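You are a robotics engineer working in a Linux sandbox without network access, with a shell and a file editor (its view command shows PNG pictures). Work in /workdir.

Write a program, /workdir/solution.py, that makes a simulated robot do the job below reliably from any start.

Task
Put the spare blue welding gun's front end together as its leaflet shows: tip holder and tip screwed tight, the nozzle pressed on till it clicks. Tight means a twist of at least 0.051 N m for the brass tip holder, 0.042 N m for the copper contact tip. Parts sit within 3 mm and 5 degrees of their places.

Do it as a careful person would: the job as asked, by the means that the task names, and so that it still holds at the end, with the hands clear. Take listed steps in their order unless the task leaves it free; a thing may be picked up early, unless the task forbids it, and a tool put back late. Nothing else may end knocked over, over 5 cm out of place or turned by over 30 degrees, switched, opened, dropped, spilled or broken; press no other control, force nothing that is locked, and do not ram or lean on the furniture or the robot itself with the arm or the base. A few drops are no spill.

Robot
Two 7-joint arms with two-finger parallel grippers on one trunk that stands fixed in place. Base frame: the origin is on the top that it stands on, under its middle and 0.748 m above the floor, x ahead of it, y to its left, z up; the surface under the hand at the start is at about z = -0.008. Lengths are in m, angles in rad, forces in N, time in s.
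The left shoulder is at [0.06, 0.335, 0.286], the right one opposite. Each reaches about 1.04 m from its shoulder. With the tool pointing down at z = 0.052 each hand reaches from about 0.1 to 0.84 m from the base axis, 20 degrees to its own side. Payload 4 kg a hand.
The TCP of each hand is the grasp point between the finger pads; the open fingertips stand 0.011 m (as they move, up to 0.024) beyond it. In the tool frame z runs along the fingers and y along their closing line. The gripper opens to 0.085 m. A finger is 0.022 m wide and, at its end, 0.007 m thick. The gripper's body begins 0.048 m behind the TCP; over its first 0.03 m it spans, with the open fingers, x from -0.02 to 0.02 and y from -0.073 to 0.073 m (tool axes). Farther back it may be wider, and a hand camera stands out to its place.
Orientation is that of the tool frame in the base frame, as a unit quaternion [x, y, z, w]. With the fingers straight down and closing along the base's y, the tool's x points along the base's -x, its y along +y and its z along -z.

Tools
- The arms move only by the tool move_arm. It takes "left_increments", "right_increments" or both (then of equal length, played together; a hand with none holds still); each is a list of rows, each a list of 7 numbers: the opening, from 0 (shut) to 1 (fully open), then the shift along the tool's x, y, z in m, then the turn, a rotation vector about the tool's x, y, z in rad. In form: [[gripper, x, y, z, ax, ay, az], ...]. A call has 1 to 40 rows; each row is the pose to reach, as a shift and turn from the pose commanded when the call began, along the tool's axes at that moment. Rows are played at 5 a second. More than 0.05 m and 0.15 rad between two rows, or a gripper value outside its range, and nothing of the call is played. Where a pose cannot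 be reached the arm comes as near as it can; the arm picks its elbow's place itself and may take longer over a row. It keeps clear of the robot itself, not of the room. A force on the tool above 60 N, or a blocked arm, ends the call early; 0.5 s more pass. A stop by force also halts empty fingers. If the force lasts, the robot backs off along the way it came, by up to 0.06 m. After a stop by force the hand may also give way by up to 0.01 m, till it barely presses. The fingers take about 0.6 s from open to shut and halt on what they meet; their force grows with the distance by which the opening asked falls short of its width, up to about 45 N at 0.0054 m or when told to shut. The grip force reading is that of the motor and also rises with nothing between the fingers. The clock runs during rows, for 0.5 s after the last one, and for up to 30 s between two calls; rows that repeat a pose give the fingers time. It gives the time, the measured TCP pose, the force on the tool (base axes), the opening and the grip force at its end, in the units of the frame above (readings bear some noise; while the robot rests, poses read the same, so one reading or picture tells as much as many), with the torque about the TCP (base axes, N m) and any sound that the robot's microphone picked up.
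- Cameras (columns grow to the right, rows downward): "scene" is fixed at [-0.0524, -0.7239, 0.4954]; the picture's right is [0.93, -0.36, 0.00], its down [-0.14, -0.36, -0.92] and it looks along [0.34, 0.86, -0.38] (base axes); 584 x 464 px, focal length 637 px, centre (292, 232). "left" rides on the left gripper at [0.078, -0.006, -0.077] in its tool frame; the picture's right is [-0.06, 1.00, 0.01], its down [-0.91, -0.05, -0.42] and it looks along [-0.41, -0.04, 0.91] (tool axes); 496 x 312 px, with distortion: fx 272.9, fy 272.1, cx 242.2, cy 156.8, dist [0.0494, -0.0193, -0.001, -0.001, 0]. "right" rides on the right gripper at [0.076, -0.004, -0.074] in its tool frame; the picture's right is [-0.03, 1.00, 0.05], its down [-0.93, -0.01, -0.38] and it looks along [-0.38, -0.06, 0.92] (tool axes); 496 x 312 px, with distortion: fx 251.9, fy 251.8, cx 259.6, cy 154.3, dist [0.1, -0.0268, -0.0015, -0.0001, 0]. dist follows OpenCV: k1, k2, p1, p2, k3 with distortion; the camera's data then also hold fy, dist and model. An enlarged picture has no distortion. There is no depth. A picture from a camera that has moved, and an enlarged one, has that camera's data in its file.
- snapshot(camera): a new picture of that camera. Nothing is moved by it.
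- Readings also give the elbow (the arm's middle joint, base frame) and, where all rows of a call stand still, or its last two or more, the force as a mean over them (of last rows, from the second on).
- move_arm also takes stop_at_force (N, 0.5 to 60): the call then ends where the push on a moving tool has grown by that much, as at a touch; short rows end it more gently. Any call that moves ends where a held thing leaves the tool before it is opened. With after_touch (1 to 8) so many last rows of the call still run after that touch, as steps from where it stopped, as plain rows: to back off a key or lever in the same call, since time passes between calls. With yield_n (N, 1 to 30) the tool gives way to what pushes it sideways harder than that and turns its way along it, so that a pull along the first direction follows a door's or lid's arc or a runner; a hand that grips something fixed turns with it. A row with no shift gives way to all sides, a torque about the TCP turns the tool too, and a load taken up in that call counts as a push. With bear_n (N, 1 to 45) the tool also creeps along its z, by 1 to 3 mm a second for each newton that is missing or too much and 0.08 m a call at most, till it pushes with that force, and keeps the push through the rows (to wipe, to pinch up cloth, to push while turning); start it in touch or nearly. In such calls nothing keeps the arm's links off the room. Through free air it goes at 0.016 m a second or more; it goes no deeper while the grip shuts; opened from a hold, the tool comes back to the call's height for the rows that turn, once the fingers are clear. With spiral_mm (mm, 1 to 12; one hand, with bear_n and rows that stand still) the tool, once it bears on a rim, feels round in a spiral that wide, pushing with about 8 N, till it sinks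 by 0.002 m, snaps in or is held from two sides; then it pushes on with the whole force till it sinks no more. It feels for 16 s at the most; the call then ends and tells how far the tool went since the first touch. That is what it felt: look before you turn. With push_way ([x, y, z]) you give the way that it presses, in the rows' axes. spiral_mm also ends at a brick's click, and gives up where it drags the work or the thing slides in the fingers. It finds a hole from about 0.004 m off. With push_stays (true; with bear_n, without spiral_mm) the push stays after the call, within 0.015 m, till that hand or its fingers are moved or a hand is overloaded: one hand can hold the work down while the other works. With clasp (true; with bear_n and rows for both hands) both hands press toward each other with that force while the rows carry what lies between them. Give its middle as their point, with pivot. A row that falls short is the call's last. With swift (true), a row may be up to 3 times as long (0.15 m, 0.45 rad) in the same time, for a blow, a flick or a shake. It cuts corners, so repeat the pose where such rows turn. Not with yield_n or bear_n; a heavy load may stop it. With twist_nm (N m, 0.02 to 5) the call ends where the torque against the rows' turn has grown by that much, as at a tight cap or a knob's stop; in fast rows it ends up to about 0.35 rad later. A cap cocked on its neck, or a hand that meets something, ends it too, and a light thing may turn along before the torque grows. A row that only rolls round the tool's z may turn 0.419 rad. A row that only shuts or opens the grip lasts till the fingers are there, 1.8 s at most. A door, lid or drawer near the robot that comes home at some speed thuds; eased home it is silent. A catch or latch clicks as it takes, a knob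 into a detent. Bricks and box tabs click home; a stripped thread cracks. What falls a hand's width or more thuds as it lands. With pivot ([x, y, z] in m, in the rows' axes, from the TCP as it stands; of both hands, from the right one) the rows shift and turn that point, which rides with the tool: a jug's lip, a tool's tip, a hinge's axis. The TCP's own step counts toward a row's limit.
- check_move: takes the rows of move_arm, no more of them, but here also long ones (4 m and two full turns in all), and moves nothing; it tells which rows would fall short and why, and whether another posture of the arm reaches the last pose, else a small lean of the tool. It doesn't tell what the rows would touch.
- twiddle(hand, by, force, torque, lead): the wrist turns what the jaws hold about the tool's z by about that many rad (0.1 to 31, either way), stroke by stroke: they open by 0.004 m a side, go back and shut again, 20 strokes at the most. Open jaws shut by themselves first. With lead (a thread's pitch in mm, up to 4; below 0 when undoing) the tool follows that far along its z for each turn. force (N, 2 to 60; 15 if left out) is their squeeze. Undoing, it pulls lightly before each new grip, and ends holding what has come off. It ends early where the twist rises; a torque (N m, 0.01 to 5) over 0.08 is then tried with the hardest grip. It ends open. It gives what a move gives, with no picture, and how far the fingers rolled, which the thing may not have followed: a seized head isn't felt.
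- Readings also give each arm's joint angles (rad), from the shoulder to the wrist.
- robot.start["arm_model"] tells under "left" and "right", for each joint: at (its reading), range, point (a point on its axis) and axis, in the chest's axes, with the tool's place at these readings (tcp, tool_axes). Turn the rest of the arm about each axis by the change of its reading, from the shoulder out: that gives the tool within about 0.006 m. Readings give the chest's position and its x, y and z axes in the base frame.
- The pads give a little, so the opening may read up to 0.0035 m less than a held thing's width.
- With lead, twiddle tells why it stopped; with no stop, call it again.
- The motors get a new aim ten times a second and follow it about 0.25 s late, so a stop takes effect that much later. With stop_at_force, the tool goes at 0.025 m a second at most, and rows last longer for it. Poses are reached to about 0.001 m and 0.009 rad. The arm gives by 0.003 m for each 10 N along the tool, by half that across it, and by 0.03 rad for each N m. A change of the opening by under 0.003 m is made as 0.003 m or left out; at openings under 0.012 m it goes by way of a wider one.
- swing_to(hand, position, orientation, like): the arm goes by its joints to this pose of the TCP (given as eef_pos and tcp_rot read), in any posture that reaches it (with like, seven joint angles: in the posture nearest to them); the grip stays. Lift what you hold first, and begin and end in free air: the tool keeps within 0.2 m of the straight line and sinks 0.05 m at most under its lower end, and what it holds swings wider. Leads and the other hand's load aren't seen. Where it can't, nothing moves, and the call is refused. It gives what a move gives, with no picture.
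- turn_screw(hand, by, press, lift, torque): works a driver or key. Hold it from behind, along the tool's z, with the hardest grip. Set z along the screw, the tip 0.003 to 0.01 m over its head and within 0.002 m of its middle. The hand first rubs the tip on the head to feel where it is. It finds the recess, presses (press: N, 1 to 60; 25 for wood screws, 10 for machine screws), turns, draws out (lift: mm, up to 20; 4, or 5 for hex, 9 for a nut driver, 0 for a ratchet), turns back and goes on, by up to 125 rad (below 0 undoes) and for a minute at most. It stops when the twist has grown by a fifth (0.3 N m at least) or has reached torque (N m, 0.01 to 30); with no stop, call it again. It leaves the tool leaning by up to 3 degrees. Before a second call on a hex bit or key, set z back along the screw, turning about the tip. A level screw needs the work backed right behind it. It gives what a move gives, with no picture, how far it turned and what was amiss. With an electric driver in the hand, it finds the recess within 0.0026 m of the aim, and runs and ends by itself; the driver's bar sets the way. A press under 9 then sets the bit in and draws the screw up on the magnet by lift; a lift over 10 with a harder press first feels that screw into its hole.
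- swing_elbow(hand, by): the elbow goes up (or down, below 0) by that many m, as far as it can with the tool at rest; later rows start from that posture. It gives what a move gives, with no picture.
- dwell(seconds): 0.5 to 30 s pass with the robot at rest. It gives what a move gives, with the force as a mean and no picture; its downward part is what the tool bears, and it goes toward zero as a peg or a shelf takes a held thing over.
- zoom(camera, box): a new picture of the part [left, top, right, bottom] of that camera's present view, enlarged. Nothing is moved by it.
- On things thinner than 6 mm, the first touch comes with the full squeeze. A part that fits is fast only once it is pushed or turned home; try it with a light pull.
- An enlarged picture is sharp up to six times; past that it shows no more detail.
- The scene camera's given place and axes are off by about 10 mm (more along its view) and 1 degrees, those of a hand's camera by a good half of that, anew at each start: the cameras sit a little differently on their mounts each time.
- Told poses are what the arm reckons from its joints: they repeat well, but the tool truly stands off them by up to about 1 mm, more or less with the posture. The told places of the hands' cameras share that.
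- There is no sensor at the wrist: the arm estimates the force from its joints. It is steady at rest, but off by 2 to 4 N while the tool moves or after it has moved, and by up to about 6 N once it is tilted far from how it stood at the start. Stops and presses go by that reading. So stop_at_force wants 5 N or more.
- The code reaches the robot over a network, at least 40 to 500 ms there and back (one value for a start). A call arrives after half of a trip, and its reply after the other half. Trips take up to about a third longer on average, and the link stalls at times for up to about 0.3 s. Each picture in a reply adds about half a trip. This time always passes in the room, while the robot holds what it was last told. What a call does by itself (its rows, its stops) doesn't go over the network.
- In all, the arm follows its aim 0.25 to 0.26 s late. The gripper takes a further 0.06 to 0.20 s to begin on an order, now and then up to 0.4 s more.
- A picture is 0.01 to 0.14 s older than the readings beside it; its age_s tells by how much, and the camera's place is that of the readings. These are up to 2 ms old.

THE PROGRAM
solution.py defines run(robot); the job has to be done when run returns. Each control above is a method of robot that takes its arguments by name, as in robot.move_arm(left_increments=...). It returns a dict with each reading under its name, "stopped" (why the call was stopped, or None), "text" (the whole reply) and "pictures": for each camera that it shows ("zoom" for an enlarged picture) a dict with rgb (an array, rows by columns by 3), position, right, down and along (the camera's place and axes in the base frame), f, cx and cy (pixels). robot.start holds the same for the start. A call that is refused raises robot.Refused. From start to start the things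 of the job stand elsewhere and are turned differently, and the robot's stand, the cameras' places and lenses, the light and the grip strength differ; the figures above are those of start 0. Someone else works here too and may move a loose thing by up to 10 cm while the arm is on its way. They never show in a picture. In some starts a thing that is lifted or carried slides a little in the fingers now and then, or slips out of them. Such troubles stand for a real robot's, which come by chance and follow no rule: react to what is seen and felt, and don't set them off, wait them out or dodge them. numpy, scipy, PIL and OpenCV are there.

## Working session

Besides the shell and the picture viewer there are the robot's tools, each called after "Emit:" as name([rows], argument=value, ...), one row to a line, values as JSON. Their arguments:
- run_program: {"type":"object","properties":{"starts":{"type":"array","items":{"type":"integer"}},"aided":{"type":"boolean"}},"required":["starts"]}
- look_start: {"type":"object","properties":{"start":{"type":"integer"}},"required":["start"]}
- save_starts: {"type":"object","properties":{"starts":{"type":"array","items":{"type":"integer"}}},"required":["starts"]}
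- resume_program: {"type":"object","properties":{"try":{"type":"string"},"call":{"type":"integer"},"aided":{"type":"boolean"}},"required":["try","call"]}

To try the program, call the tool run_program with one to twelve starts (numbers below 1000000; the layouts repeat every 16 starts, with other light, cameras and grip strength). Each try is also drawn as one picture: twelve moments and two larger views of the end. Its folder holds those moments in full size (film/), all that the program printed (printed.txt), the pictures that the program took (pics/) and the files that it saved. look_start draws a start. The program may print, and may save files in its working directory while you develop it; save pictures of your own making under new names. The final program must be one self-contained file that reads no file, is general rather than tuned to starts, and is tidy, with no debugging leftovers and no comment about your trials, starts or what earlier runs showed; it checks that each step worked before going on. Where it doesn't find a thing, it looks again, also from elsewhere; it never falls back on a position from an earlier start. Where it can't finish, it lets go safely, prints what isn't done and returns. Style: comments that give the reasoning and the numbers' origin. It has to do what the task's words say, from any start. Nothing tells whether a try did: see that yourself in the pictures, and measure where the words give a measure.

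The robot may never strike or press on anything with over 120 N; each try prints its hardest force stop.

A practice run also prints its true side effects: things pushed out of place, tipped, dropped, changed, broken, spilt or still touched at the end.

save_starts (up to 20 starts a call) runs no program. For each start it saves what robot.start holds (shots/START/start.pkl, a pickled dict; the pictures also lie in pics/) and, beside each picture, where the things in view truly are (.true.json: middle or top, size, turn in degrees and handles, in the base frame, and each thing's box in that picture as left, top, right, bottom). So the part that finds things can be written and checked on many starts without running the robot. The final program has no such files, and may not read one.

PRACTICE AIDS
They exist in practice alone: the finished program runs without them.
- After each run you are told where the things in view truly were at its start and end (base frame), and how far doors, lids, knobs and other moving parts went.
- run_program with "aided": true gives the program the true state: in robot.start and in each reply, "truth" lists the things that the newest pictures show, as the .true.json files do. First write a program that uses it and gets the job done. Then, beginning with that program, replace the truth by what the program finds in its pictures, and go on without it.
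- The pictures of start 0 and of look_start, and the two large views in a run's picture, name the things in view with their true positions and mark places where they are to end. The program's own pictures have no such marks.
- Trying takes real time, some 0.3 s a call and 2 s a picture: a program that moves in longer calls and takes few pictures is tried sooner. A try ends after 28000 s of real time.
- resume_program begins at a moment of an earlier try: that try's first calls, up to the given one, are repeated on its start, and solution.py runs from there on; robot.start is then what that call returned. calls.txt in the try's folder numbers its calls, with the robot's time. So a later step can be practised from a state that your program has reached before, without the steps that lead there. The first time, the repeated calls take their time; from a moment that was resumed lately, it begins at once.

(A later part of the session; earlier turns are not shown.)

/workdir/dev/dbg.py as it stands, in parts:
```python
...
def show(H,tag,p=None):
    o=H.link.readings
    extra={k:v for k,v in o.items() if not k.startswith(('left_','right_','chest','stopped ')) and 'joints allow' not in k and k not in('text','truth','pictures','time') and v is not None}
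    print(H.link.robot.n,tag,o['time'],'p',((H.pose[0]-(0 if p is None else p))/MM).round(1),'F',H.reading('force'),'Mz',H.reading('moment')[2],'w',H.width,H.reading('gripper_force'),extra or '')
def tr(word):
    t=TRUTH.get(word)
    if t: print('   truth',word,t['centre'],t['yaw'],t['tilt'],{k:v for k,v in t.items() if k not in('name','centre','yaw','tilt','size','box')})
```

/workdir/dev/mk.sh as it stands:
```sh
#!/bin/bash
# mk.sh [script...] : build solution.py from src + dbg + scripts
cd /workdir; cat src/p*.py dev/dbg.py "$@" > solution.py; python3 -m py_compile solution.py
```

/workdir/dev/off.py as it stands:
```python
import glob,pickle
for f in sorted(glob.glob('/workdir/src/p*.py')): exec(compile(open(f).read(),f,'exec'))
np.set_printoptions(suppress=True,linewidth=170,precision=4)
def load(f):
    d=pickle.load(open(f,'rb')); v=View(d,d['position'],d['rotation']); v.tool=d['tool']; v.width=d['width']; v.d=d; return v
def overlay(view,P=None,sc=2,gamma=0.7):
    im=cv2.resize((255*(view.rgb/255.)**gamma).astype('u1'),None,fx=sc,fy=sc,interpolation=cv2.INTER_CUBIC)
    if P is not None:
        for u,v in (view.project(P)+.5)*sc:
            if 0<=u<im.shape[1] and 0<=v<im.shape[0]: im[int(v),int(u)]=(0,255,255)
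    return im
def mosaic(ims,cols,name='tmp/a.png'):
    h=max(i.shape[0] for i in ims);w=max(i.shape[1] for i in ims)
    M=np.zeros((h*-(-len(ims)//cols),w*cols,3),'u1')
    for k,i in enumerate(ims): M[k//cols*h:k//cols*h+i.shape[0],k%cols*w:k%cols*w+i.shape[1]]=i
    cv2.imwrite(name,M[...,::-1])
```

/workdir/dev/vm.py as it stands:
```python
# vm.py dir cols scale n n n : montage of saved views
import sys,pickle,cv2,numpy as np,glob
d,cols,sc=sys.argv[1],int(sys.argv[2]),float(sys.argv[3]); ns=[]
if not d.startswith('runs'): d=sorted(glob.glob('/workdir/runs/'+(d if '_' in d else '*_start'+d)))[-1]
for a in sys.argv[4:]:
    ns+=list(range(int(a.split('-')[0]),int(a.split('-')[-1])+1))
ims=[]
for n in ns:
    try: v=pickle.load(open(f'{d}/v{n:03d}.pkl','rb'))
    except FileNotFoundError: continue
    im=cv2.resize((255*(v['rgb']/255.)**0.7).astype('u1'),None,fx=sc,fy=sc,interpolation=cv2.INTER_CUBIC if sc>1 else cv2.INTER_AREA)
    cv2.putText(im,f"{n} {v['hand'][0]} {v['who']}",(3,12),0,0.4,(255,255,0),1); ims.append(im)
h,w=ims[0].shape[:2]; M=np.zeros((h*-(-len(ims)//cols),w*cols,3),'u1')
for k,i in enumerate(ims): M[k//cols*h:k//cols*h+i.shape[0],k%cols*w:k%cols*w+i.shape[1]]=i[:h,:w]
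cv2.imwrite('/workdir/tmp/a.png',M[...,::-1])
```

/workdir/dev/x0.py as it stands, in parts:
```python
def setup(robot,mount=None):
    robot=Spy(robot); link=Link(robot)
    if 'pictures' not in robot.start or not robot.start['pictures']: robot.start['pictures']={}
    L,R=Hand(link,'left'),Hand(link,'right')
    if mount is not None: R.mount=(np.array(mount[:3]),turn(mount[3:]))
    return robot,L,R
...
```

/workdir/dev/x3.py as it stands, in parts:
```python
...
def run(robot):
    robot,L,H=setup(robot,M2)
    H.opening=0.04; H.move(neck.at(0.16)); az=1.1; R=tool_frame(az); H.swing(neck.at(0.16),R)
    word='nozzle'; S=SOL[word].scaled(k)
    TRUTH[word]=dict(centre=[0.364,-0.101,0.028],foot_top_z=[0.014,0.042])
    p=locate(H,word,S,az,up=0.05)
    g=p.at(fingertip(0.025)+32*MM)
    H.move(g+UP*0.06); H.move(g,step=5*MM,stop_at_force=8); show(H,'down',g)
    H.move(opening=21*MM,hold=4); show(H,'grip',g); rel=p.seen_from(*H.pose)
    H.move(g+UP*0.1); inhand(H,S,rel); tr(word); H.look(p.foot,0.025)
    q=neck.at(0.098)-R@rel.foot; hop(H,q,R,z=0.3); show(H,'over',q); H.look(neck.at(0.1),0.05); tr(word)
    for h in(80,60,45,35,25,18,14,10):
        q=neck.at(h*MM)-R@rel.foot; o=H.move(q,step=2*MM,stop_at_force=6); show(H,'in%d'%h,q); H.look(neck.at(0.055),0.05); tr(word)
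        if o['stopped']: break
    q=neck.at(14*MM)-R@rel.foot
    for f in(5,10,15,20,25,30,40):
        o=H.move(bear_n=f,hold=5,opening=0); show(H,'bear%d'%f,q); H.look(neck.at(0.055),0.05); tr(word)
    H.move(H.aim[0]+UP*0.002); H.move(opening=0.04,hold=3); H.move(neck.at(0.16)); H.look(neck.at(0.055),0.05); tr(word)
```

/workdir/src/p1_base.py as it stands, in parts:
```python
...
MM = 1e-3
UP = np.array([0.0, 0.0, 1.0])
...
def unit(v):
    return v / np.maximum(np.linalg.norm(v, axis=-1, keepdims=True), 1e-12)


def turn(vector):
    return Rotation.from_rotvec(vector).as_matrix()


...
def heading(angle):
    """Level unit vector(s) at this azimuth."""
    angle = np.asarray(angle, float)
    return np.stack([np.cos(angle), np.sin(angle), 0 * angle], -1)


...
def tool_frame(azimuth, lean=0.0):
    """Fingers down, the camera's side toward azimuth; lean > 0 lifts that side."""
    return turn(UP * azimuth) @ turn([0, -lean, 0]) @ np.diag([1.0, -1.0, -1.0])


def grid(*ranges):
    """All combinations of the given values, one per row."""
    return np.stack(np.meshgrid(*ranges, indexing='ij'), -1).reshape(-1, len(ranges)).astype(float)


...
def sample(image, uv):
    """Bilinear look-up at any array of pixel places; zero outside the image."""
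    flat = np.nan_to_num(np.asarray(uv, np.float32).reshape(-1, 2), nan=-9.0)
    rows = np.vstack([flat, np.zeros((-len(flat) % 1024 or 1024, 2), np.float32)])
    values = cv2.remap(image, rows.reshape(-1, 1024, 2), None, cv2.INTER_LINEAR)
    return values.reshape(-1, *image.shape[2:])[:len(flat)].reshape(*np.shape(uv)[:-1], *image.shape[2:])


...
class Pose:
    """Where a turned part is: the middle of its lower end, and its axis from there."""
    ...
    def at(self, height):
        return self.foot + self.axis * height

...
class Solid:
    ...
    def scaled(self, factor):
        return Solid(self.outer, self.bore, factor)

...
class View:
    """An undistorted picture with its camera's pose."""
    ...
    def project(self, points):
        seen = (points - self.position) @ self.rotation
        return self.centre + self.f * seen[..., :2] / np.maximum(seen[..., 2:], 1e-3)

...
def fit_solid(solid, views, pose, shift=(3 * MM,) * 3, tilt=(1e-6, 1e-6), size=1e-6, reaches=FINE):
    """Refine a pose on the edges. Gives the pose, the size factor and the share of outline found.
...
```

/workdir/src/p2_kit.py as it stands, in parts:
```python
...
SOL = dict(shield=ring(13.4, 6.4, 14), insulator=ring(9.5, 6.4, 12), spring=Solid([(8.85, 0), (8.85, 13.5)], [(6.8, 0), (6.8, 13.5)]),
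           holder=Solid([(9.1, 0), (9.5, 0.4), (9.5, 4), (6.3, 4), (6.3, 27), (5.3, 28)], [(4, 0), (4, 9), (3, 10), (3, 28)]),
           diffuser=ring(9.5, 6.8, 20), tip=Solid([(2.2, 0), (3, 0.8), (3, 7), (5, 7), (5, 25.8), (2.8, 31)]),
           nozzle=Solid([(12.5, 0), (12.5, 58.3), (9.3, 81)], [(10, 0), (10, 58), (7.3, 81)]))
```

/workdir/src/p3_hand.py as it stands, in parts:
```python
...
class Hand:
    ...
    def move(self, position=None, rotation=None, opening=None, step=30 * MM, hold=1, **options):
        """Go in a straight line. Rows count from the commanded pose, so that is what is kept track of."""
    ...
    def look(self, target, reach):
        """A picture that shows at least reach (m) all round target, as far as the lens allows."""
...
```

```bash
cd /workdir; head -8 runs/015_start2/printed.txt | cut -c1-400; sed -n 1,18p runs/015_start2/log.txt | cut -c1-250; python3 dev/vm.py runs/015_start2 2 1.3 1-4
```

```text
nozzle truth [ 0.364 -0.101  0.014] fit [ 0.3652 -0.1001  0.014 ] 0.65389216 0.8120915032679739
9 down 407.0 p [ 0.3 -0.3  0.4] F [ 1.6  3.5 -1.5] Mz -0.03 w 0.0403 0.1 
10 grip 409.2 p [ 0.4 -0.2  0.5] F [ 2.7  1.5 -0.8] Mz -0.04 w 0.0244 29.2 
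   truth nozzle [0.365, -0.101, 0.054] -11.0 0 {'foot_top_z': [0.014, 0.094]}
16 over 417.4 p [ 0.2 -0.8  0.6] F [-0.8  3.7 -1.5] Mz -0.16 w 0.0208 0.0 
   truth nozzle [0.365, -0.101, 0.054] -11.0 0 {'foot_top_z': [0.014, 0.094]}
18 in80 420.4 p [-0.1  0.1  0.3] F [ 1.9  2.6 -3. ] Mz -0.03 w 0.0208 0.0 
   truth nozzle [0.365, -0.101, 0.054] -11.0 0 {'foot_top_z': [0.014, 0.094]}
1 snapshot left __init__<setup<run taken
2 snapshot right __init__<setup<run taken
3 396.9 move_arm right call<move<run  [0.2795, 0.0282, 0.273] F [1.1, 3.2, -2.1] w 0.0403 0.1  
4 398.9 swing_to right call<swing<run  [0.2796, 0.0284, 0.2727] F [-0.7, 2.6, -1.8] w 0.0403 0.1  
5 400.5 move_arm right call<move<hop  [0.364, -0.1015, 0.2502] F [2.2, 2.2, -1.9] w 0.0403 0.0  
6 402.0 move_arm right call<move<hop  [0.3641, -0.1005, 0.1686] F [0.2, 0.8, -0.6] w 0.0403 0.1  
7 zoom right look<_look2<locate v1
8 403.7 move_arm right call<move<run  [0.3651, -0.0997, 0.1296] F [1.3, 2.1, -1.7] w 0.0403 0.0  
9 407.0 move_arm right call<move<run {'stop_at_force': 8} [0.3655, -0.1004, 0.0702] F [1.6, 3.5, -1.5] w 0.0403 0.1  
10 409.2 move_arm right call<move<run  [0.3656, -0.1003, 0.0703] F [2.7, 1.5, -0.8] w 0.0244 29.2  
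11 410.7 move_arm right call<move<run  [0.3656, -0.1003, 0.1694] F [3.0, 2.8, -2.0] w 0.0208 0.1 stopped in row 5 (right hand): the held thing left the tool; the commanded pose is now the measured one 
12 zoom right look<_look2<inhand v2
13 zoom right look<_look2<run v3
14 413.1 move_arm right call<move<hop  [0.365, -0.1001, 0.3005] F [1.4, 2.7, -1.7] w 0.0208 0.1  
15 415.4 move_arm right call<move<hop  [0.2795, 0.0261, 0.3] F [0.5, 1.3, -1.2] w 0.0208 0.0  
16 417.4 move_arm right call<move<hop  [0.2798, 0.0267, 0.2675] F [-0.8, 3.7, -1.5] w 0.0208 0.0  
17 zoom right look<_look2<run v4
18 420.4 move_arm right call<move<run {'stop_at_force': 6} [0.2795, 0.0276, 0.2492] F [1.9, 2.6, -3.0] w 0.0208 0.0  
```

View /workdir/tmp/a.png

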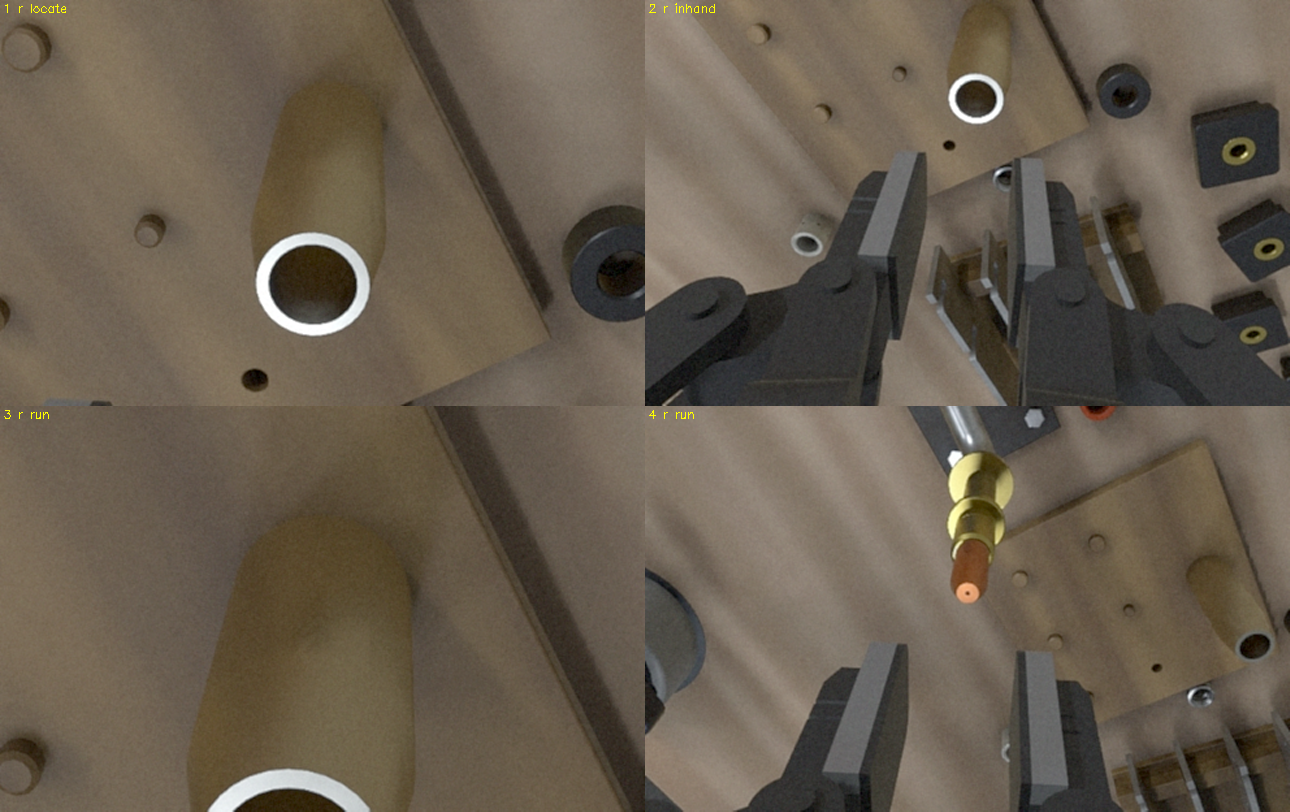

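```bash
cd /workdir && sed -i 's/    H.opening=0.04; H.move(neck.at(0.16)); az=1.1; R=tool_frame(az); H.swing(neck.at(0.16),R)/    H.opening=0.04; az=1.1; R=tool_frame(az)/; s/; H.look(neck.at(0.055),0.05); tr(word)$/; H.look(neck.at(0.055),0.05); tr(word)/; s/for h in(80,60,45,35,25,18,14,10)/for h in(60,40,25,14,10)/' dev/x3.py && dev/mk.sh dev/x0.py dev/x3.py; sed -n 108,113p runs/015_start2/calls.txt
```

```text
108 407.0 s move_arm
109 409.2 s move_arm
110 410.7 s move_arm
111 410.9 s zoom
112 411.2 s zoom
113 413.1 s move_arm
```

Emit:
resume_program(try="015_start2", call=110, aided=true)

```text
start 2: the program ran to its end; ended at 461 s after 40 calls; force stops 0; side effects: none; picture: runs/016_start2/film.png
truly, at the start (base frame, m): black heat shield middle [0.417, -0.163, 0.007], turned 166.0 degrees; red insulator middle [0.337, 0.017, 0.006], turned -5.0 degrees; nozzle spring middle [0.34, -0.189, 0.007], turned 25.0 degrees; white gas diffuser middle [0.209, -0.182, 0.01], turned 33.0 degrees; brass tip holder middle [0.316, -0.123, 0.028], turned -4.0 degrees; copper contact tip middle [0.319, -0.154, 0.022], turned -85.0 degrees; gas nozzle middle [0.364, -0.101, 0.054], turned -5.0 degrees; long steel rib middle [0.346, -0.342, 0.03], turned -90.0 degrees; long steel rib middle [0.312, -0.341, 0.03], turned -90.0 degrees; long steel rib middle [0.38, -0.342, 0.03], turned -90.0 degrees; long steel rib middle [0.279, -0.341, 0.03], turned -90.0 degrees; welding gun leaflet middle [0.558, 0.124, 0.122], turned -84.0 degrees; long rib comb middle [0.329, -0.341, 0.012], turned -90.0 degrees; black leg insert middle [0.446, -0.365, 0.01], turned -85.0 degrees; black leg insert middle [0.467, -0.291, 0.01], turned -72.0 degrees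; black leg insert middle [0.463, -0.214, 0.01], turned -97.0 degrees
truly, at the end (base frame, m): black heat shield middle [0.417, -0.163, 0.007], turned 166.0 degrees; red insulator middle [0.337, 0.017, 0.006], turned -5.0 degrees; nozzle spring middle [0.34, -0.189, 0.007], turned 25.0 degrees; white gas diffuser middle [0.209, -0.182, 0.01], turned 33.0 degrees; brass tip holder middle [0.279, 0.028, 0.168], turned -88.0 degrees; copper contact tip middle [0.279, 0.028, 0.19], turned 25.0 degrees; gas nozzle middle [0.279, 0.029, 0.154], turned -12.0 degrees; gun parts board middle [0.315, -0.105, 0.015], turned -86.0 degrees; welding gun leaflet middle [0.558, 0.124, 0.122], turned -84.0 degrees; thick brass washer middle [0.18, 0.238, 0.004], turned -66.0 degrees; dumbbell grip middle [0.312, 0.477, 0.054], turned -138.0 degrees; hand guard middle [0.332, 0.318, 0.006], turned -45.0 degrees; black leg insert middle [0.463, -0.214, 0.01], turned -97.0 degrees; timing sprocket middle [0.181, 0.319, 0.011], turned -76.0 degrees; rusty dumbbell disc middle [0.22, 0.617, 0.016], turned -61.0 degrees; dumbbell leaflet middle [0.539, 0.604, 0.122], turned -88.0 degrees
nozzle truth [ 0.366 -0.1    0.014] fit [ 0.3658 -0.0999  0.014 ] 0.6698247 0.7948303715670436
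8 down 420.0 p [ 0.3 -0.2 -0.5] F [ 0.8  2.6 -1.8] Mz -0.03 w 0.0403 0.0 
9 grip 422.1 p [ 0.4 -0.2 -0.3] F [ 0.8  2.4 -1.6] Mz -0.04 w 0.0239 23.8 
   truth nozzle [0.365, -0.101, 0.154] -11.0 0 {'foot_top_z': [0.114, 0.195]}
15 over 429.0 p [ 0.1 -0.2 -0.2] F [ 0.9  2.5 -2.5] Mz -0.09 w 0.0239 23.9 
   truth nozzle [0.28, 0.027, 0.245] -12.0 0 {'foot_top_z': [0.205, 0.286]}
17 in60 434.0 p [ 0.1  0.3 -0.1] F [ 1.   1.7 -1.9] Mz -0.02 w 0.0239 23.3 
   truth nozzle [0.28, 0.028, 0.207] -12.0 0 {'foot_top_z': [0.167, 0.248]}
19 in40 437.2 p [0.  0.7 1.9] F [0.9 2.8 3.1] Mz -0.15 w 0.0239 23.4 
   truth nozzle [0.279, 0.028, 0.189] -12.0 0 {'foot_top_z': [0.149, 0.23]}
21 in25 439.4 p [0.1 0.3 9.6] F [ 0.5  3.4 -2.5] Mz -0.07 w 0.0239 23.9 {'stopped': "stopped in row 6 (right hand): the force on the tool changed by as much as was asked; the commanded pose now lies on the row's line, as far along as the tool got"}
   truth nozzle [0.279, 0.028, 0.182] -12.0 0 {'foot_top_z': [0.142, 0.222]}
23 bear5 442.0 p [ 0.1  0.3 20.6] F [-0.5  1.4  3.8] Mz -0.08 w 0.0239 58.5 
   truth nozzle [0.279, 0.028, 0.182] -12.0 0 {'foot_top_z': [0.142, 0.222]}
25 bear10 444.2 p [ 0.1  0.4 20.3] F [-1.2  0.3  9.1] Mz -0.1 w 0.0239 58.3 
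   truth nozzle [0.279, 0.028, 0.182] -12.0 0 {'foot_top_z': [0.142, 0.222]}
27 bear15 446.3 p [-0.3  0.6 19.3] F [-1.  -1.  13.8] Mz -0.1 w 0.0239 58.7 
   truth nozzle [0.279, 0.028, 0.181] -12.0 0 {'foot_top_z': [0.141, 0.221]}
29 bear20 448.5 p [-0.3  1.6  3.5] F [0.7 2.3 8. ] Mz -0.13 w 0.0239 59.3 {'heard': 'snap'}
   truth nozzle [0.279, 0.029, 0.165] -12.0 0 {'foot_top_z': [0.124, 0.205]}
31 bear25 450.6 p [-0.1  1.7 -7.6] F [-2.2 -1.2 24.3] Mz -0.17 w 0.0239 58.6 
   truth nozzle [0.279, 0.029, 0.154] -12.0 0 {'foot_top_z': [0.114, 0.194]}
33 bear30 452.8 p [-0.1  1.7 -7.6] F [-3.1 -2.6 30.3] Mz -0.17 w 0.0239 58.8 
   truth nozzle [0.279, 0.029, 0.154] -12.0 0 {'foot_top_z': [0.114, 0.194]}
35 bear40 455.0 p [-0.2  1.8 -8.3] F [-4.5 -4.2 38.7] Mz -0.15 w 0.0239 59.0 
   truth nozzle [0.279, 0.029, 0.154] -12.0 0 {'foot_top_z': [0.114, 0.194]}
   truth nozzle [0.279, 0.029, 0.154] -12.0 0 {'foot_top_z': [0.114, 0.194]}
```

```bash
cd /workdir
grep -n "hop\|move<run" runs/012_start2/log.txt | tail -5 | cut -c1-120;  grep -n "hop" runs/014_start2/log.txt | tail -1 | cut -c1-120
cat > dev/x4.py <<'E'
M2=[0.071915, 0.004241, -0.076244, -0.38229, -0.38963, 1.473753]
neck=Pose(np.array([0.2794,0.0278,0.1126]),UP); k=0.997
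def run(robot):
    robot,L,H=setup(robot,M2)
    word,rest,w=('holder',45.8,12.7) if H.width>0.011 else ('tip',66,9.9)
    R0=tool_frame(1.15); rel=np.array([0,0,0.0341])
    for off,tilt,extra in(((0,0),(0,0),0),((1,0),(0,0),0),((0,-1),(0,0),0),((0,0),(0,.06),0),((-.7,.7),(.04,-.04),0),((0,0),(0,0),2),((1.7,0),(0,0),0)):
        R=R0@turn([*tilt,0]); q=neck.at((rest+extra)*MM)+R0@[*off,0]*MM-R@rel
        H.move(q+UP*8*MM,R); H.move(q,step=1*MM); show(H,f'in {off} {tilt}',q)
        H.move(opening=(w+8)*MM,hold=4); H.move(q+UP*0.03); H.look(neck.at(0.07),0.028); tr(word)
        q=neck.at(rest*MM)-R0@rel; H.move(q,R0,step=5*MM); H.move(opening=(w-4)*MM,hold=4); H.move(q+UP*8*MM,step=2*MM,stop_at_force=10); show(H,'pull',q)
E
dev/mk.sh dev/x0.py dev/x4.py
```

```text
23:23 79.1 move_arm right call<move<run  [0.316, -0.1219, 0.1487] F [0.6, 2.4, -2.6] w 0.0127 34.6  
26:26 81.3 move_arm right call<move<hop  [0.3159, -0.1225, 0.2503] F [0.6, 1.1, -0.7] w 0.0127 34.7  
27:27 82.8 move_arm right call<move<hop  [0.2792, 0.0282, 0.2502] F [0.9, 1.4, -1.8] w 0.0127 34.8  
28:28 84.1 move_arm right call<move<hop  [0.2795, 0.0282, 0.1971] F [1.8, 3.6, -0.8] w 0.0127 34.9  
30:30 86.2 move_arm right call<move<run {'stop_at_force': 5} [0.2797, 0.0284, 0.1935] F [1.0, 2.6, -0.4] w 0.0127 35.1 s
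35:35 272.7 move_arm right call<move<hop  [0.2798, 0.0267, 0.2201] F [1.4, 2.3, -4.6] w 0.0099 41.1  
```

Emit:
resume_program(try="012_start2", call=45, aided=true)

```text
start 2: the program ran to its end; ended at 180 s after 58 calls; force stops 0; side effects: mt holder is still touched; picture: runs/017_start2/film.png
truly, at the start (base frame, m): black heat shield middle [0.417, -0.163, 0.007], turned 166.0 degrees; red insulator middle [0.337, 0.017, 0.006], turned -5.0 degrees; nozzle spring middle [0.34, -0.189, 0.007], turned 25.0 degrees; white gas diffuser middle [0.209, -0.182, 0.01], turned 33.0 degrees; brass tip holder middle [0.316, -0.123, 0.028], turned -4.0 degrees; copper contact tip middle [0.319, -0.154, 0.022], turned -85.0 degrees; gas nozzle middle [0.364, -0.101, 0.054], turned -5.0 degrees; long steel rib middle [0.346, -0.342, 0.03], turned -90.0 degrees; long steel rib middle [0.312, -0.341, 0.03], turned -90.0 degrees; long steel rib middle [0.38, -0.342, 0.03], turned -90.0 degrees; long steel rib middle [0.279, -0.341, 0.03], turned -90.0 degrees; welding gun leaflet middle [0.558, 0.124, 0.122], turned -84.0 degrees; long rib comb middle [0.329, -0.341, 0.012], turned -90.0 degrees; black leg insert middle [0.446, -0.365, 0.01], turned -85.0 degrees; black leg insert middle [0.467, -0.291, 0.01], turned -72.0 degrees; black leg insert middle [0.463, -0.214, 0.01], turned -97.0 degrees
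truly, at the end (base frame, m): black heat shield middle [0.417, -0.163, 0.007], turned 166.0 degrees; red insulator middle [0.337, 0.017, 0.006], turned -5.0 degrees; nozzle spring middle [0.34, -0.189, 0.007], turned 25.0 degrees; white gas diffuser middle [0.209, -0.182, 0.01], turned 33.0 degrees; brass tip holder middle [0.279, 0.028, 0.181], turned -15.0 degrees; copper contact tip middle [0.319, -0.154, 0.022], turned -85.0 degrees; gas nozzle middle [0.364, -0.101, 0.054], turned -5.0 degrees; gun parts board middle [0.315, -0.105, 0.015], turned -85.0 degrees; thick brass washer middle [0.18, 0.238, 0.004], turned -66.0 degrees; welding gun leaflet middle [0.558, 0.124, 0.122], turned -84.0 degrees; hand guard middle [0.332, 0.318, 0.006], turned -45.0 degrees; black leg insert middle [0.463, -0.214, 0.01], turned -97.0 degrees; timing sprocket middle [0.181, 0.319, 0.011], turned -76.0 degrees; dumbbell grip middle [0.312, 0.477, 0.054], turned -138.0 degrees; rusty dumbbell disc middle [0.22, 0.617, 0.016], turned -61.0 degrees; hand guard middle [0.267, 0.368, 0.006], turned -85.0 degrees
4 in (0, 0) (0, 0) 88.9 p [ 0.  -0.6  0.3] F [1.2 1.2 0.3] Mz 0.0 w 0.0853 0.1 
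   truth holder [0.279, 0.028, 0.173] -8.0 0 {'foot_top_z': [0.159, 0.187]}
10 pull 98.6 p [-0.2 -0.5  8.3] F [ 0.4  0.  -2.4] Mz -0.05 w 0.0127 33.5 
12 in (1, 0) (0, 0) 102.4 p [-0.3 -0.5  2.7] F [-1.4 -0.3  4.6] Mz -0.04 w 0.0127 33.6 
   truth holder [0.279, 0.028, 0.173] -8.0 0 {'foot_top_z': [0.159, 0.187]}
18 pull 111.9 p [-0.1 -0.4  8.3] F [ 0.7  2.1 -3. ] Mz 0.02 w 0.0127 31.1 
20 in (0, -1) (0, 0) 115.7 p [ 0.7 -0.6  0.8] F [ 3.7  2.2 -0.7] Mz -0.01 w 0.0127 30.9 
   truth holder [0.279, 0.028, 0.173] -7.0 0 {'foot_top_z': [0.159, 0.187]}
26 pull 125.2 p [-0.2 -0.2  8.7] F [ 1.8  1.2 -2. ] Mz -0.09 w 0.0127 32.1 
28 in (0, 0) (0, 0.06) 129.0 p [0.  0.8 0.4] F [ 1.2  3.5 -1.9] Mz -0.12 w 0.0127 32.1 
   truth holder [0.279, 0.028, 0.173] -7.0 0 {'foot_top_z': [0.159, 0.187]}
34 pull 138.5 p [-0.3 -0.2  8.4] F [ 0.9  0.9 -2.8] Mz -0.04 w 0.0127 33.6 
36 in (-0.7, 0.7) (0.04, -0.04) 142.3 p [-1.7  0.3  1. ] F [-3.5  2.4  1.2] Mz -0.04 w 0.0127 33.7 
   truth holder [0.279, 0.028, 0.173] -7.0 0 {'foot_top_z': [0.159, 0.187]}
42 pull 152.2 p [-0.1 -0.4  7.7] F [ 2.1  2.8 -3.4] Mz -0.09 w 0.0127 34.3 
44 in (0, 0) (0, 0) 156.0 p [-0.1 -0.1  0.1] F [-0.2  1.8 -1.6] Mz -0.03 w 0.0127 34.4 
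   truth holder [0.279, 0.028, 0.173] -8.0 0 {'foot_top_z': [0.159, 0.187]}
50 pull 165.7 p [ 0.  -0.3  7.8] F [ 0.2  1.8 -2.7] Mz -0.18 w 0.0127 34.5 
52 in (1.7, 0) (0, 0) 169.5 p [-0.2 -0.6  2.8] F [-1.1  0.   4.4] Mz -0.07 w 0.0127 34.3 
   truth holder [0.279, 0.028, 0.173] -15.0 0 {'foot_top_z': [0.159, 0.187]}
58 pull 179.5 p [-0.2 -0.2  8.3] F [ 2.5  1.7 -1.8] Mz -0.05 w 0.0127 32.6
```

Emit:
resume_program(try="014_start2", call=89, aided=true)

```text
start 2: the program ran to its end; ended at 368 s after 58 calls; force stops 0; side effects: the hand isn't clear of mt holder; picture: runs/018_start2/film.png
truly, at the start (base frame, m): black heat shield middle [0.417, -0.163, 0.007], turned 166.0 degrees; red insulator middle [0.337, 0.017, 0.006], turned -5.0 degrees; nozzle spring middle [0.34, -0.189, 0.007], turned 25.0 degrees; white gas diffuser middle [0.209, -0.182, 0.01], turned 33.0 degrees; brass tip holder middle [0.316, -0.123, 0.028], turned -4.0 degrees; copper contact tip middle [0.319, -0.154, 0.022], turned -85.0 degrees; gas nozzle middle [0.364, -0.101, 0.054], turned -5.0 degrees; long steel rib middle [0.346, -0.342, 0.03], turned -90.0 degrees; long steel rib middle [0.312, -0.341, 0.03], turned -90.0 degrees; long steel rib middle [0.38, -0.342, 0.03], turned -90.0 degrees; long steel rib middle [0.279, -0.341, 0.03], turned -90.0 degrees; welding gun leaflet middle [0.558, 0.124, 0.122], turned -84.0 degrees; long rib comb middle [0.329, -0.341, 0.012], turned -90.0 degrees; black leg insert middle [0.446, -0.365, 0.01], turned -85.0 degrees; black leg insert middle [0.467, -0.291, 0.01], turned -72.0 degrees; black leg insert middle [0.463, -0.214, 0.01], turned -97.0 degrees
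truly, at the end (base frame, m): black heat shield middle [0.417, -0.163, 0.007], turned 166.0 degrees; red insulator middle [0.337, 0.017, 0.006], turned -5.0 degrees; nozzle spring middle [0.34, -0.189, 0.007], turned 25.0 degrees; white gas diffuser middle [0.209, -0.182, 0.01], turned 33.0 degrees; brass tip holder middle [0.279, 0.028, 0.168], turned -86.0 degrees; copper contact tip middle [0.282, 0.035, 0.01], turned -47.0 degrees; gas nozzle middle [0.364, -0.101, 0.054], turned -5.0 degrees; gun parts board middle [0.315, -0.105, 0.015], turned -85.0 degrees; thick brass washer middle [0.18, 0.238, 0.004], turned -66.0 degrees; welding gun leaflet middle [0.558, 0.124, 0.122], turned -84.0 degrees; hand guard middle [0.332, 0.318, 0.006], turned -45.0 degrees; dumbbell grip middle [0.312, 0.477, 0.054], turned -138.0 degrees; black leg insert middle [0.463, -0.214, 0.01], turned -97.0 degrees; timing sprocket middle [0.181, 0.319, 0.011], turned -76.0 degrees; rusty dumbbell disc middle [0.22, 0.617, 0.016], turned -61.0 degrees; dumbbell leaflet middle [0.539, 0.604, 0.122], turned -88.0 degrees
4 in (0, 0) (0, 0) 277.6 p [-0.3  0.2  0.1] F [-0.6  3.7 -2.1] Mz 0.04 w 0.0853 0.1 
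   truth tip [0.279, 0.028, 0.194] -87.0 0 {'foot_top_z': [0.178, 0.209]}
10 pull 287.4 p [0.2 0.  8.6] F [ 1.1  3.2 -2.8] Mz -0.07 w 0.0096 37.8 
12 in (1, 0) (0, 0) 291.2 p [-0.3 -0.6  0.5] F [ 1.3  1.8 -1.3] Mz 0.06 w 0.0096 37.3 
   truth tip [0.279, 0.028, 0.194] -86.0 0 {'foot_top_z': [0.178, 0.209]}
18 pull 300.5 p [0.  0.  8.2] F [-0.4  1.8 -2.4] Mz -0.16 w 0.0096 41.2 
20 in (0, -1) (0, 0) 304.3 p [ 0.7 -0.6  0.5] F [ 2.8  1.4 -0.8] Mz 0.07 w 0.0096 40.3 
   truth tip [0.279, 0.028, 0.194] -86.0 0 {'foot_top_z': [0.178, 0.209]}
26 pull 313.6 p [-0.1  0.   7.7] F [ 1.3  1.6 -4.4] Mz -0.15 w 0.0096 40.7 
28 in (0, 0) (0, 0.06) 317.4 p [0.2 0.5 0.7] F [1.2 2.4 0.2] Mz -0.05 w 0.0096 28.4 
   truth tip [0.279, 0.028, 0.194] -86.0 0 {'foot_top_z': [0.178, 0.209]}
34 pull 327.1 p [0.  0.5 8.1] F [-1.2 -0.4 -1.5] Mz -0.11 w 0.0096 40.6 
36 in (-0.7, 0.7) (0.04, -0.04) 331.4 p [-1.3  0.6  0.6] F [-2.4  4.3 -1.5] Mz -0.03 w 0.0099 30.3 
   truth tip [0.279, 0.028, 0.194] -87.0 0 {'foot_top_z': [0.178, 0.209]}
42 pull 341.1 p [-0.4 -0.2  8.1] F [ 0.6  1.8 -3. ] Mz -0.13 w 0.0096 40.1 
44 in (0, 0) (0, 0) 344.9 p [-0.1  0.   0.1] F [-0.2  2.9 -1.8] Mz -0.06 w 0.0096 39.8 
   truth tip [0.279, 0.028, 0.194] -87.0 0 {'foot_top_z': [0.178, 0.209]}
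50 pull 354.4 p [-0.2 -0.1  7.4] F [-2.2  1.4 -4.4] Mz -0.15 w 0.0096 41.2 
52 in (1.7, 0) (0, 0) 358.2 p [-0.5  0.2  3.4] F [0.1 1.3 6.2] Mz -0.07 w 0.0096 41.0 
   truth tip [0.282, 0.035, 0.01] -47.0 90 {'foot_top_z': [0.003, 0.016]}
58 pull 368.1 p [0.  0.2 8. ] F [ 0.5  2.9 -2.1] Mz -0.11 w 0.0052 0.0
```

```bash
cd /workdir
ls runs/016_start2/film | head -20; python3 - <<'E'
import json,glob
for s in range(16):
    T={}
    for f in glob.glob(f'shots/{s}/pics/*.true.json'):
        j=json.load(open(f))
        for t in (j if isinstance(j,list) else j['things']): T[t['name']]=t
    print(s,[(T[k]['size'],T[k]['foot_top_z']) if k in T else None for k in('gas nozzle','gun parts board','welding gun leaflet')])
E
```

```text
00_367s.png
01_367s.png
02_395s.png
03_395s.png
04_395s.png
05_417s.png
06_417s.png
07_439s.png
08_439s.png
09_439s.png
10_461s.png
11_461s.png
0 [([0.025, 0.025, 0.08], [0.006, 0.086]), ([0.148, 0.148, 0.03], [-0.008, 0.022]), ([0.452, 0.207, 0.285], [-0.008, 0.278])]
1 [([0.026, 0.026, 0.083], [0.007, 0.089]), ([0.153, 0.153, 0.031], [-0.007, 0.023]), ([0.41, 0.188, 0.259], [-0.007, 0.252])]
2 [([0.025, 0.025, 0.08], [0.014, 0.094]), None, ([0.388, 0.178, 0.245], [0.0, 0.245])]
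3 [([0.026, 0.026, 0.086], [0.007, 0.093]), None, ([0.445, 0.204, 0.281], [-0.007, 0.274])]
4 [([0.025, 0.025, 0.08], [0.012, 0.091]), ([0.148, 0.148, 0.03], [-0.002, 0.027]), ([0.444, 0.204, 0.28], [-0.002, 0.278])]
5 [([0.025, 0.025, 0.082], [0.006, 0.088]), ([0.152, 0.152, 0.03], [-0.009, 0.022]), ([0.419, 0.192, 0.265], [-0.009, 0.256])]
6 [([0.025, 0.025, 0.08], [0.006, 0.085]), ([0.147, 0.147, 0.029], [-0.008, 0.022]), None]
7 [([0.026, 0.026, 0.085], [0.009, 0.094]), None, ([0.445, 0.204, 0.281], [-0.005, 0.276])]
8 [([0.024, 0.024, 0.079], [0.011, 0.089]), None, ([0.404, 0.185, 0.255], [-0.003, 0.252])]
9 [([0.024, 0.024, 0.079], [0.009, 0.088]), None, ([0.41, 0.188, 0.259], [-0.004, 0.255])]
10 [([0.023, 0.023, 0.075], [0.008, 0.083]), None, ([0.417, 0.191, 0.263], [-0.005, 0.258])]
11 [([0.026, 0.026, 0.084], [0.005, 0.089]), None, ([0.398, 0.182, 0.251], [-0.009, 0.242])]
12 [([0.027, 0.027, 0.087], [0.015, 0.102]), None, ([0.403, 0.185, 0.255], [0.0, 0.255])]
13 [([0.027, 0.027, 0.087], [0.012, 0.099]), None, ([0.418, 0.192, 0.264], [-0.003, 0.261])]
14 [([0.025, 0.025, 0.079], [0.008, 0.088]), ([0.147, 0.147, 0.029], [-0.005, 0.024]), ([0.444, 0.203, 0.28], [-0.005, 0.275])]
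15 [([0.026, 0.026, 0.085], [0.014, 0.098]), None, ([0.393, 0.18, 0.248], [-0.001, 0.247])]
```

View /workdir/runs/016_start2/film.png

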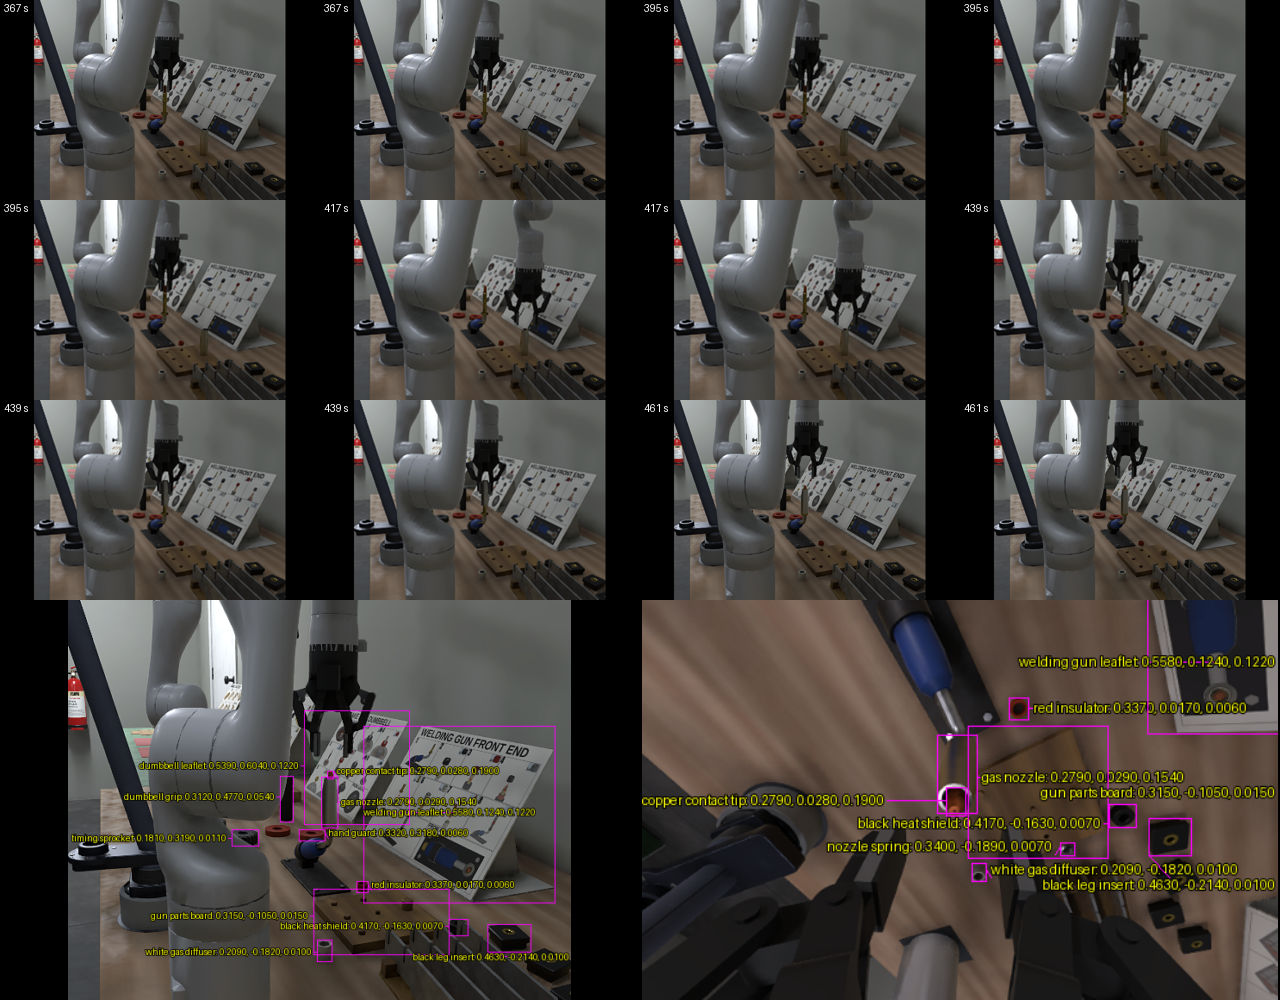

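```bash
cd /workdir && cat > tmp/t2.py <<'E'
exec(open('dev/off.py').read())
E=pickle.load(open('tmp/errs.pkl','rb'))
ims=[]
for (s,h),e in E.items():
    d=pickle.load(open(f'runs/010_start{s}/pad_{h}_20.pkl','rb'))
    v=View(d['pic'],d['cam'][0]+d['cam'][1]@e[:3],d['cam'][1]@turn(e[3:])); w=float(d['width'])
    P=grid([11],[-w/2/MM-4,w/2/MM+4],np.arange(-8,18,1.))*MM
    grey=np.median(sample(v.rgb.astype('f4'),v.project(P)),0)
    o=pickle.load(open(f'runs/010_start{s}/over_{h}.pkl','rb'))['pic']['rgb']
    c=np.log(cv2.GaussianBlur(o.astype('f4'),(0,0),1.2)/(grey/grey.mean())+4)
    b=c[...,2]-(c[...,0]+c[...,1])/2
    print(s,h,grey,b.max().round(2))
    im=np.clip(o/(grey/grey.mean()),0,255).astype('u1'); im[b>0.3]=(0,255,0); im[b>0.45]=(255,0,255); ims.append(cv2.resize(im,None,fx=.8,fy=.8))
mosaic(ims,4)
# diffuser holes
v=load('runs/014_start2/v002.pkl'); p,k,sup=fit_solid(SOL['diffuser'].scaled(.99),[v],Pose(np.array([.2089,-.181,0]),UP)); print(p,sup)
g=grid(np.radians(np.arange(0,360,2)),np.arange(2,18,.25)*MM); P=p.foot+heading(g[:,0])*9.4*MM+UP*g[:,1:]; vis=(heading(g[:,0])@unit((v.position-p.foot)*[1,1,0]))>.5
val=sample(v.rgb.astype('f4').mean(2),v.project(P)); i=np.argsort(np.where(vis,val,999))[:30]; print(np.c_[np.degrees(g[i,0]),g[i,1]/MM,val[i]][::3])
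E
python3 tmp/t2.py
```

```text
0 left [47.4756 46.3862 39.9375] 1.06
0 right [46.6924 45.5156 38.7393] 1.05
1 left [49.     44.7734 42.6797] 0.88
1 right [48.9956 45.085  43.6582] 0.68
3 left [52.8091 53.9102 45.333 ] 0.84
3 right [70.2241 72.9141 61.2139] 0.82
4 left [54.8926 49.6377 45.1309] 0.97
4 right [54.6118 50.5327 48.0625] 0.88
6 left [44.001  45.6367 41.    ] 1.03
6 right [57.6523 52.5156 46.1191] 1.02
7 left [51.0312 48.0698 42.    ] 0.88
7 right [43.0293 42.0601 36.647 ] 0.87
8 left [62.5811 57.9521 48.4297] 0.85
8 right [52.6367 48.957  39.1797] 1.15
11 left [46.0273 44.8823 42.1128] 1.0
11 right [46.3877 42.8203 39.2002] 0.9
Pose(foot=array([ 0.2097, -0.1799,  0.0034]), axis=array([-0., -0.,  1.])) 0.7297297297297297
[[32.      9.75   19.2129]
 [32.      9.25   21.    ]
 [36.      9.25   23.1888]
 [92.      9.5    23.8411]
 [30.      9.75   24.1058]
 [32.     10.     24.4382]
 [96.      9.5    25.7969]
 [94.      9.25   26.7526]
 [94.      9.75   28.4912]
 [90.      9.5    29.2279]]
```

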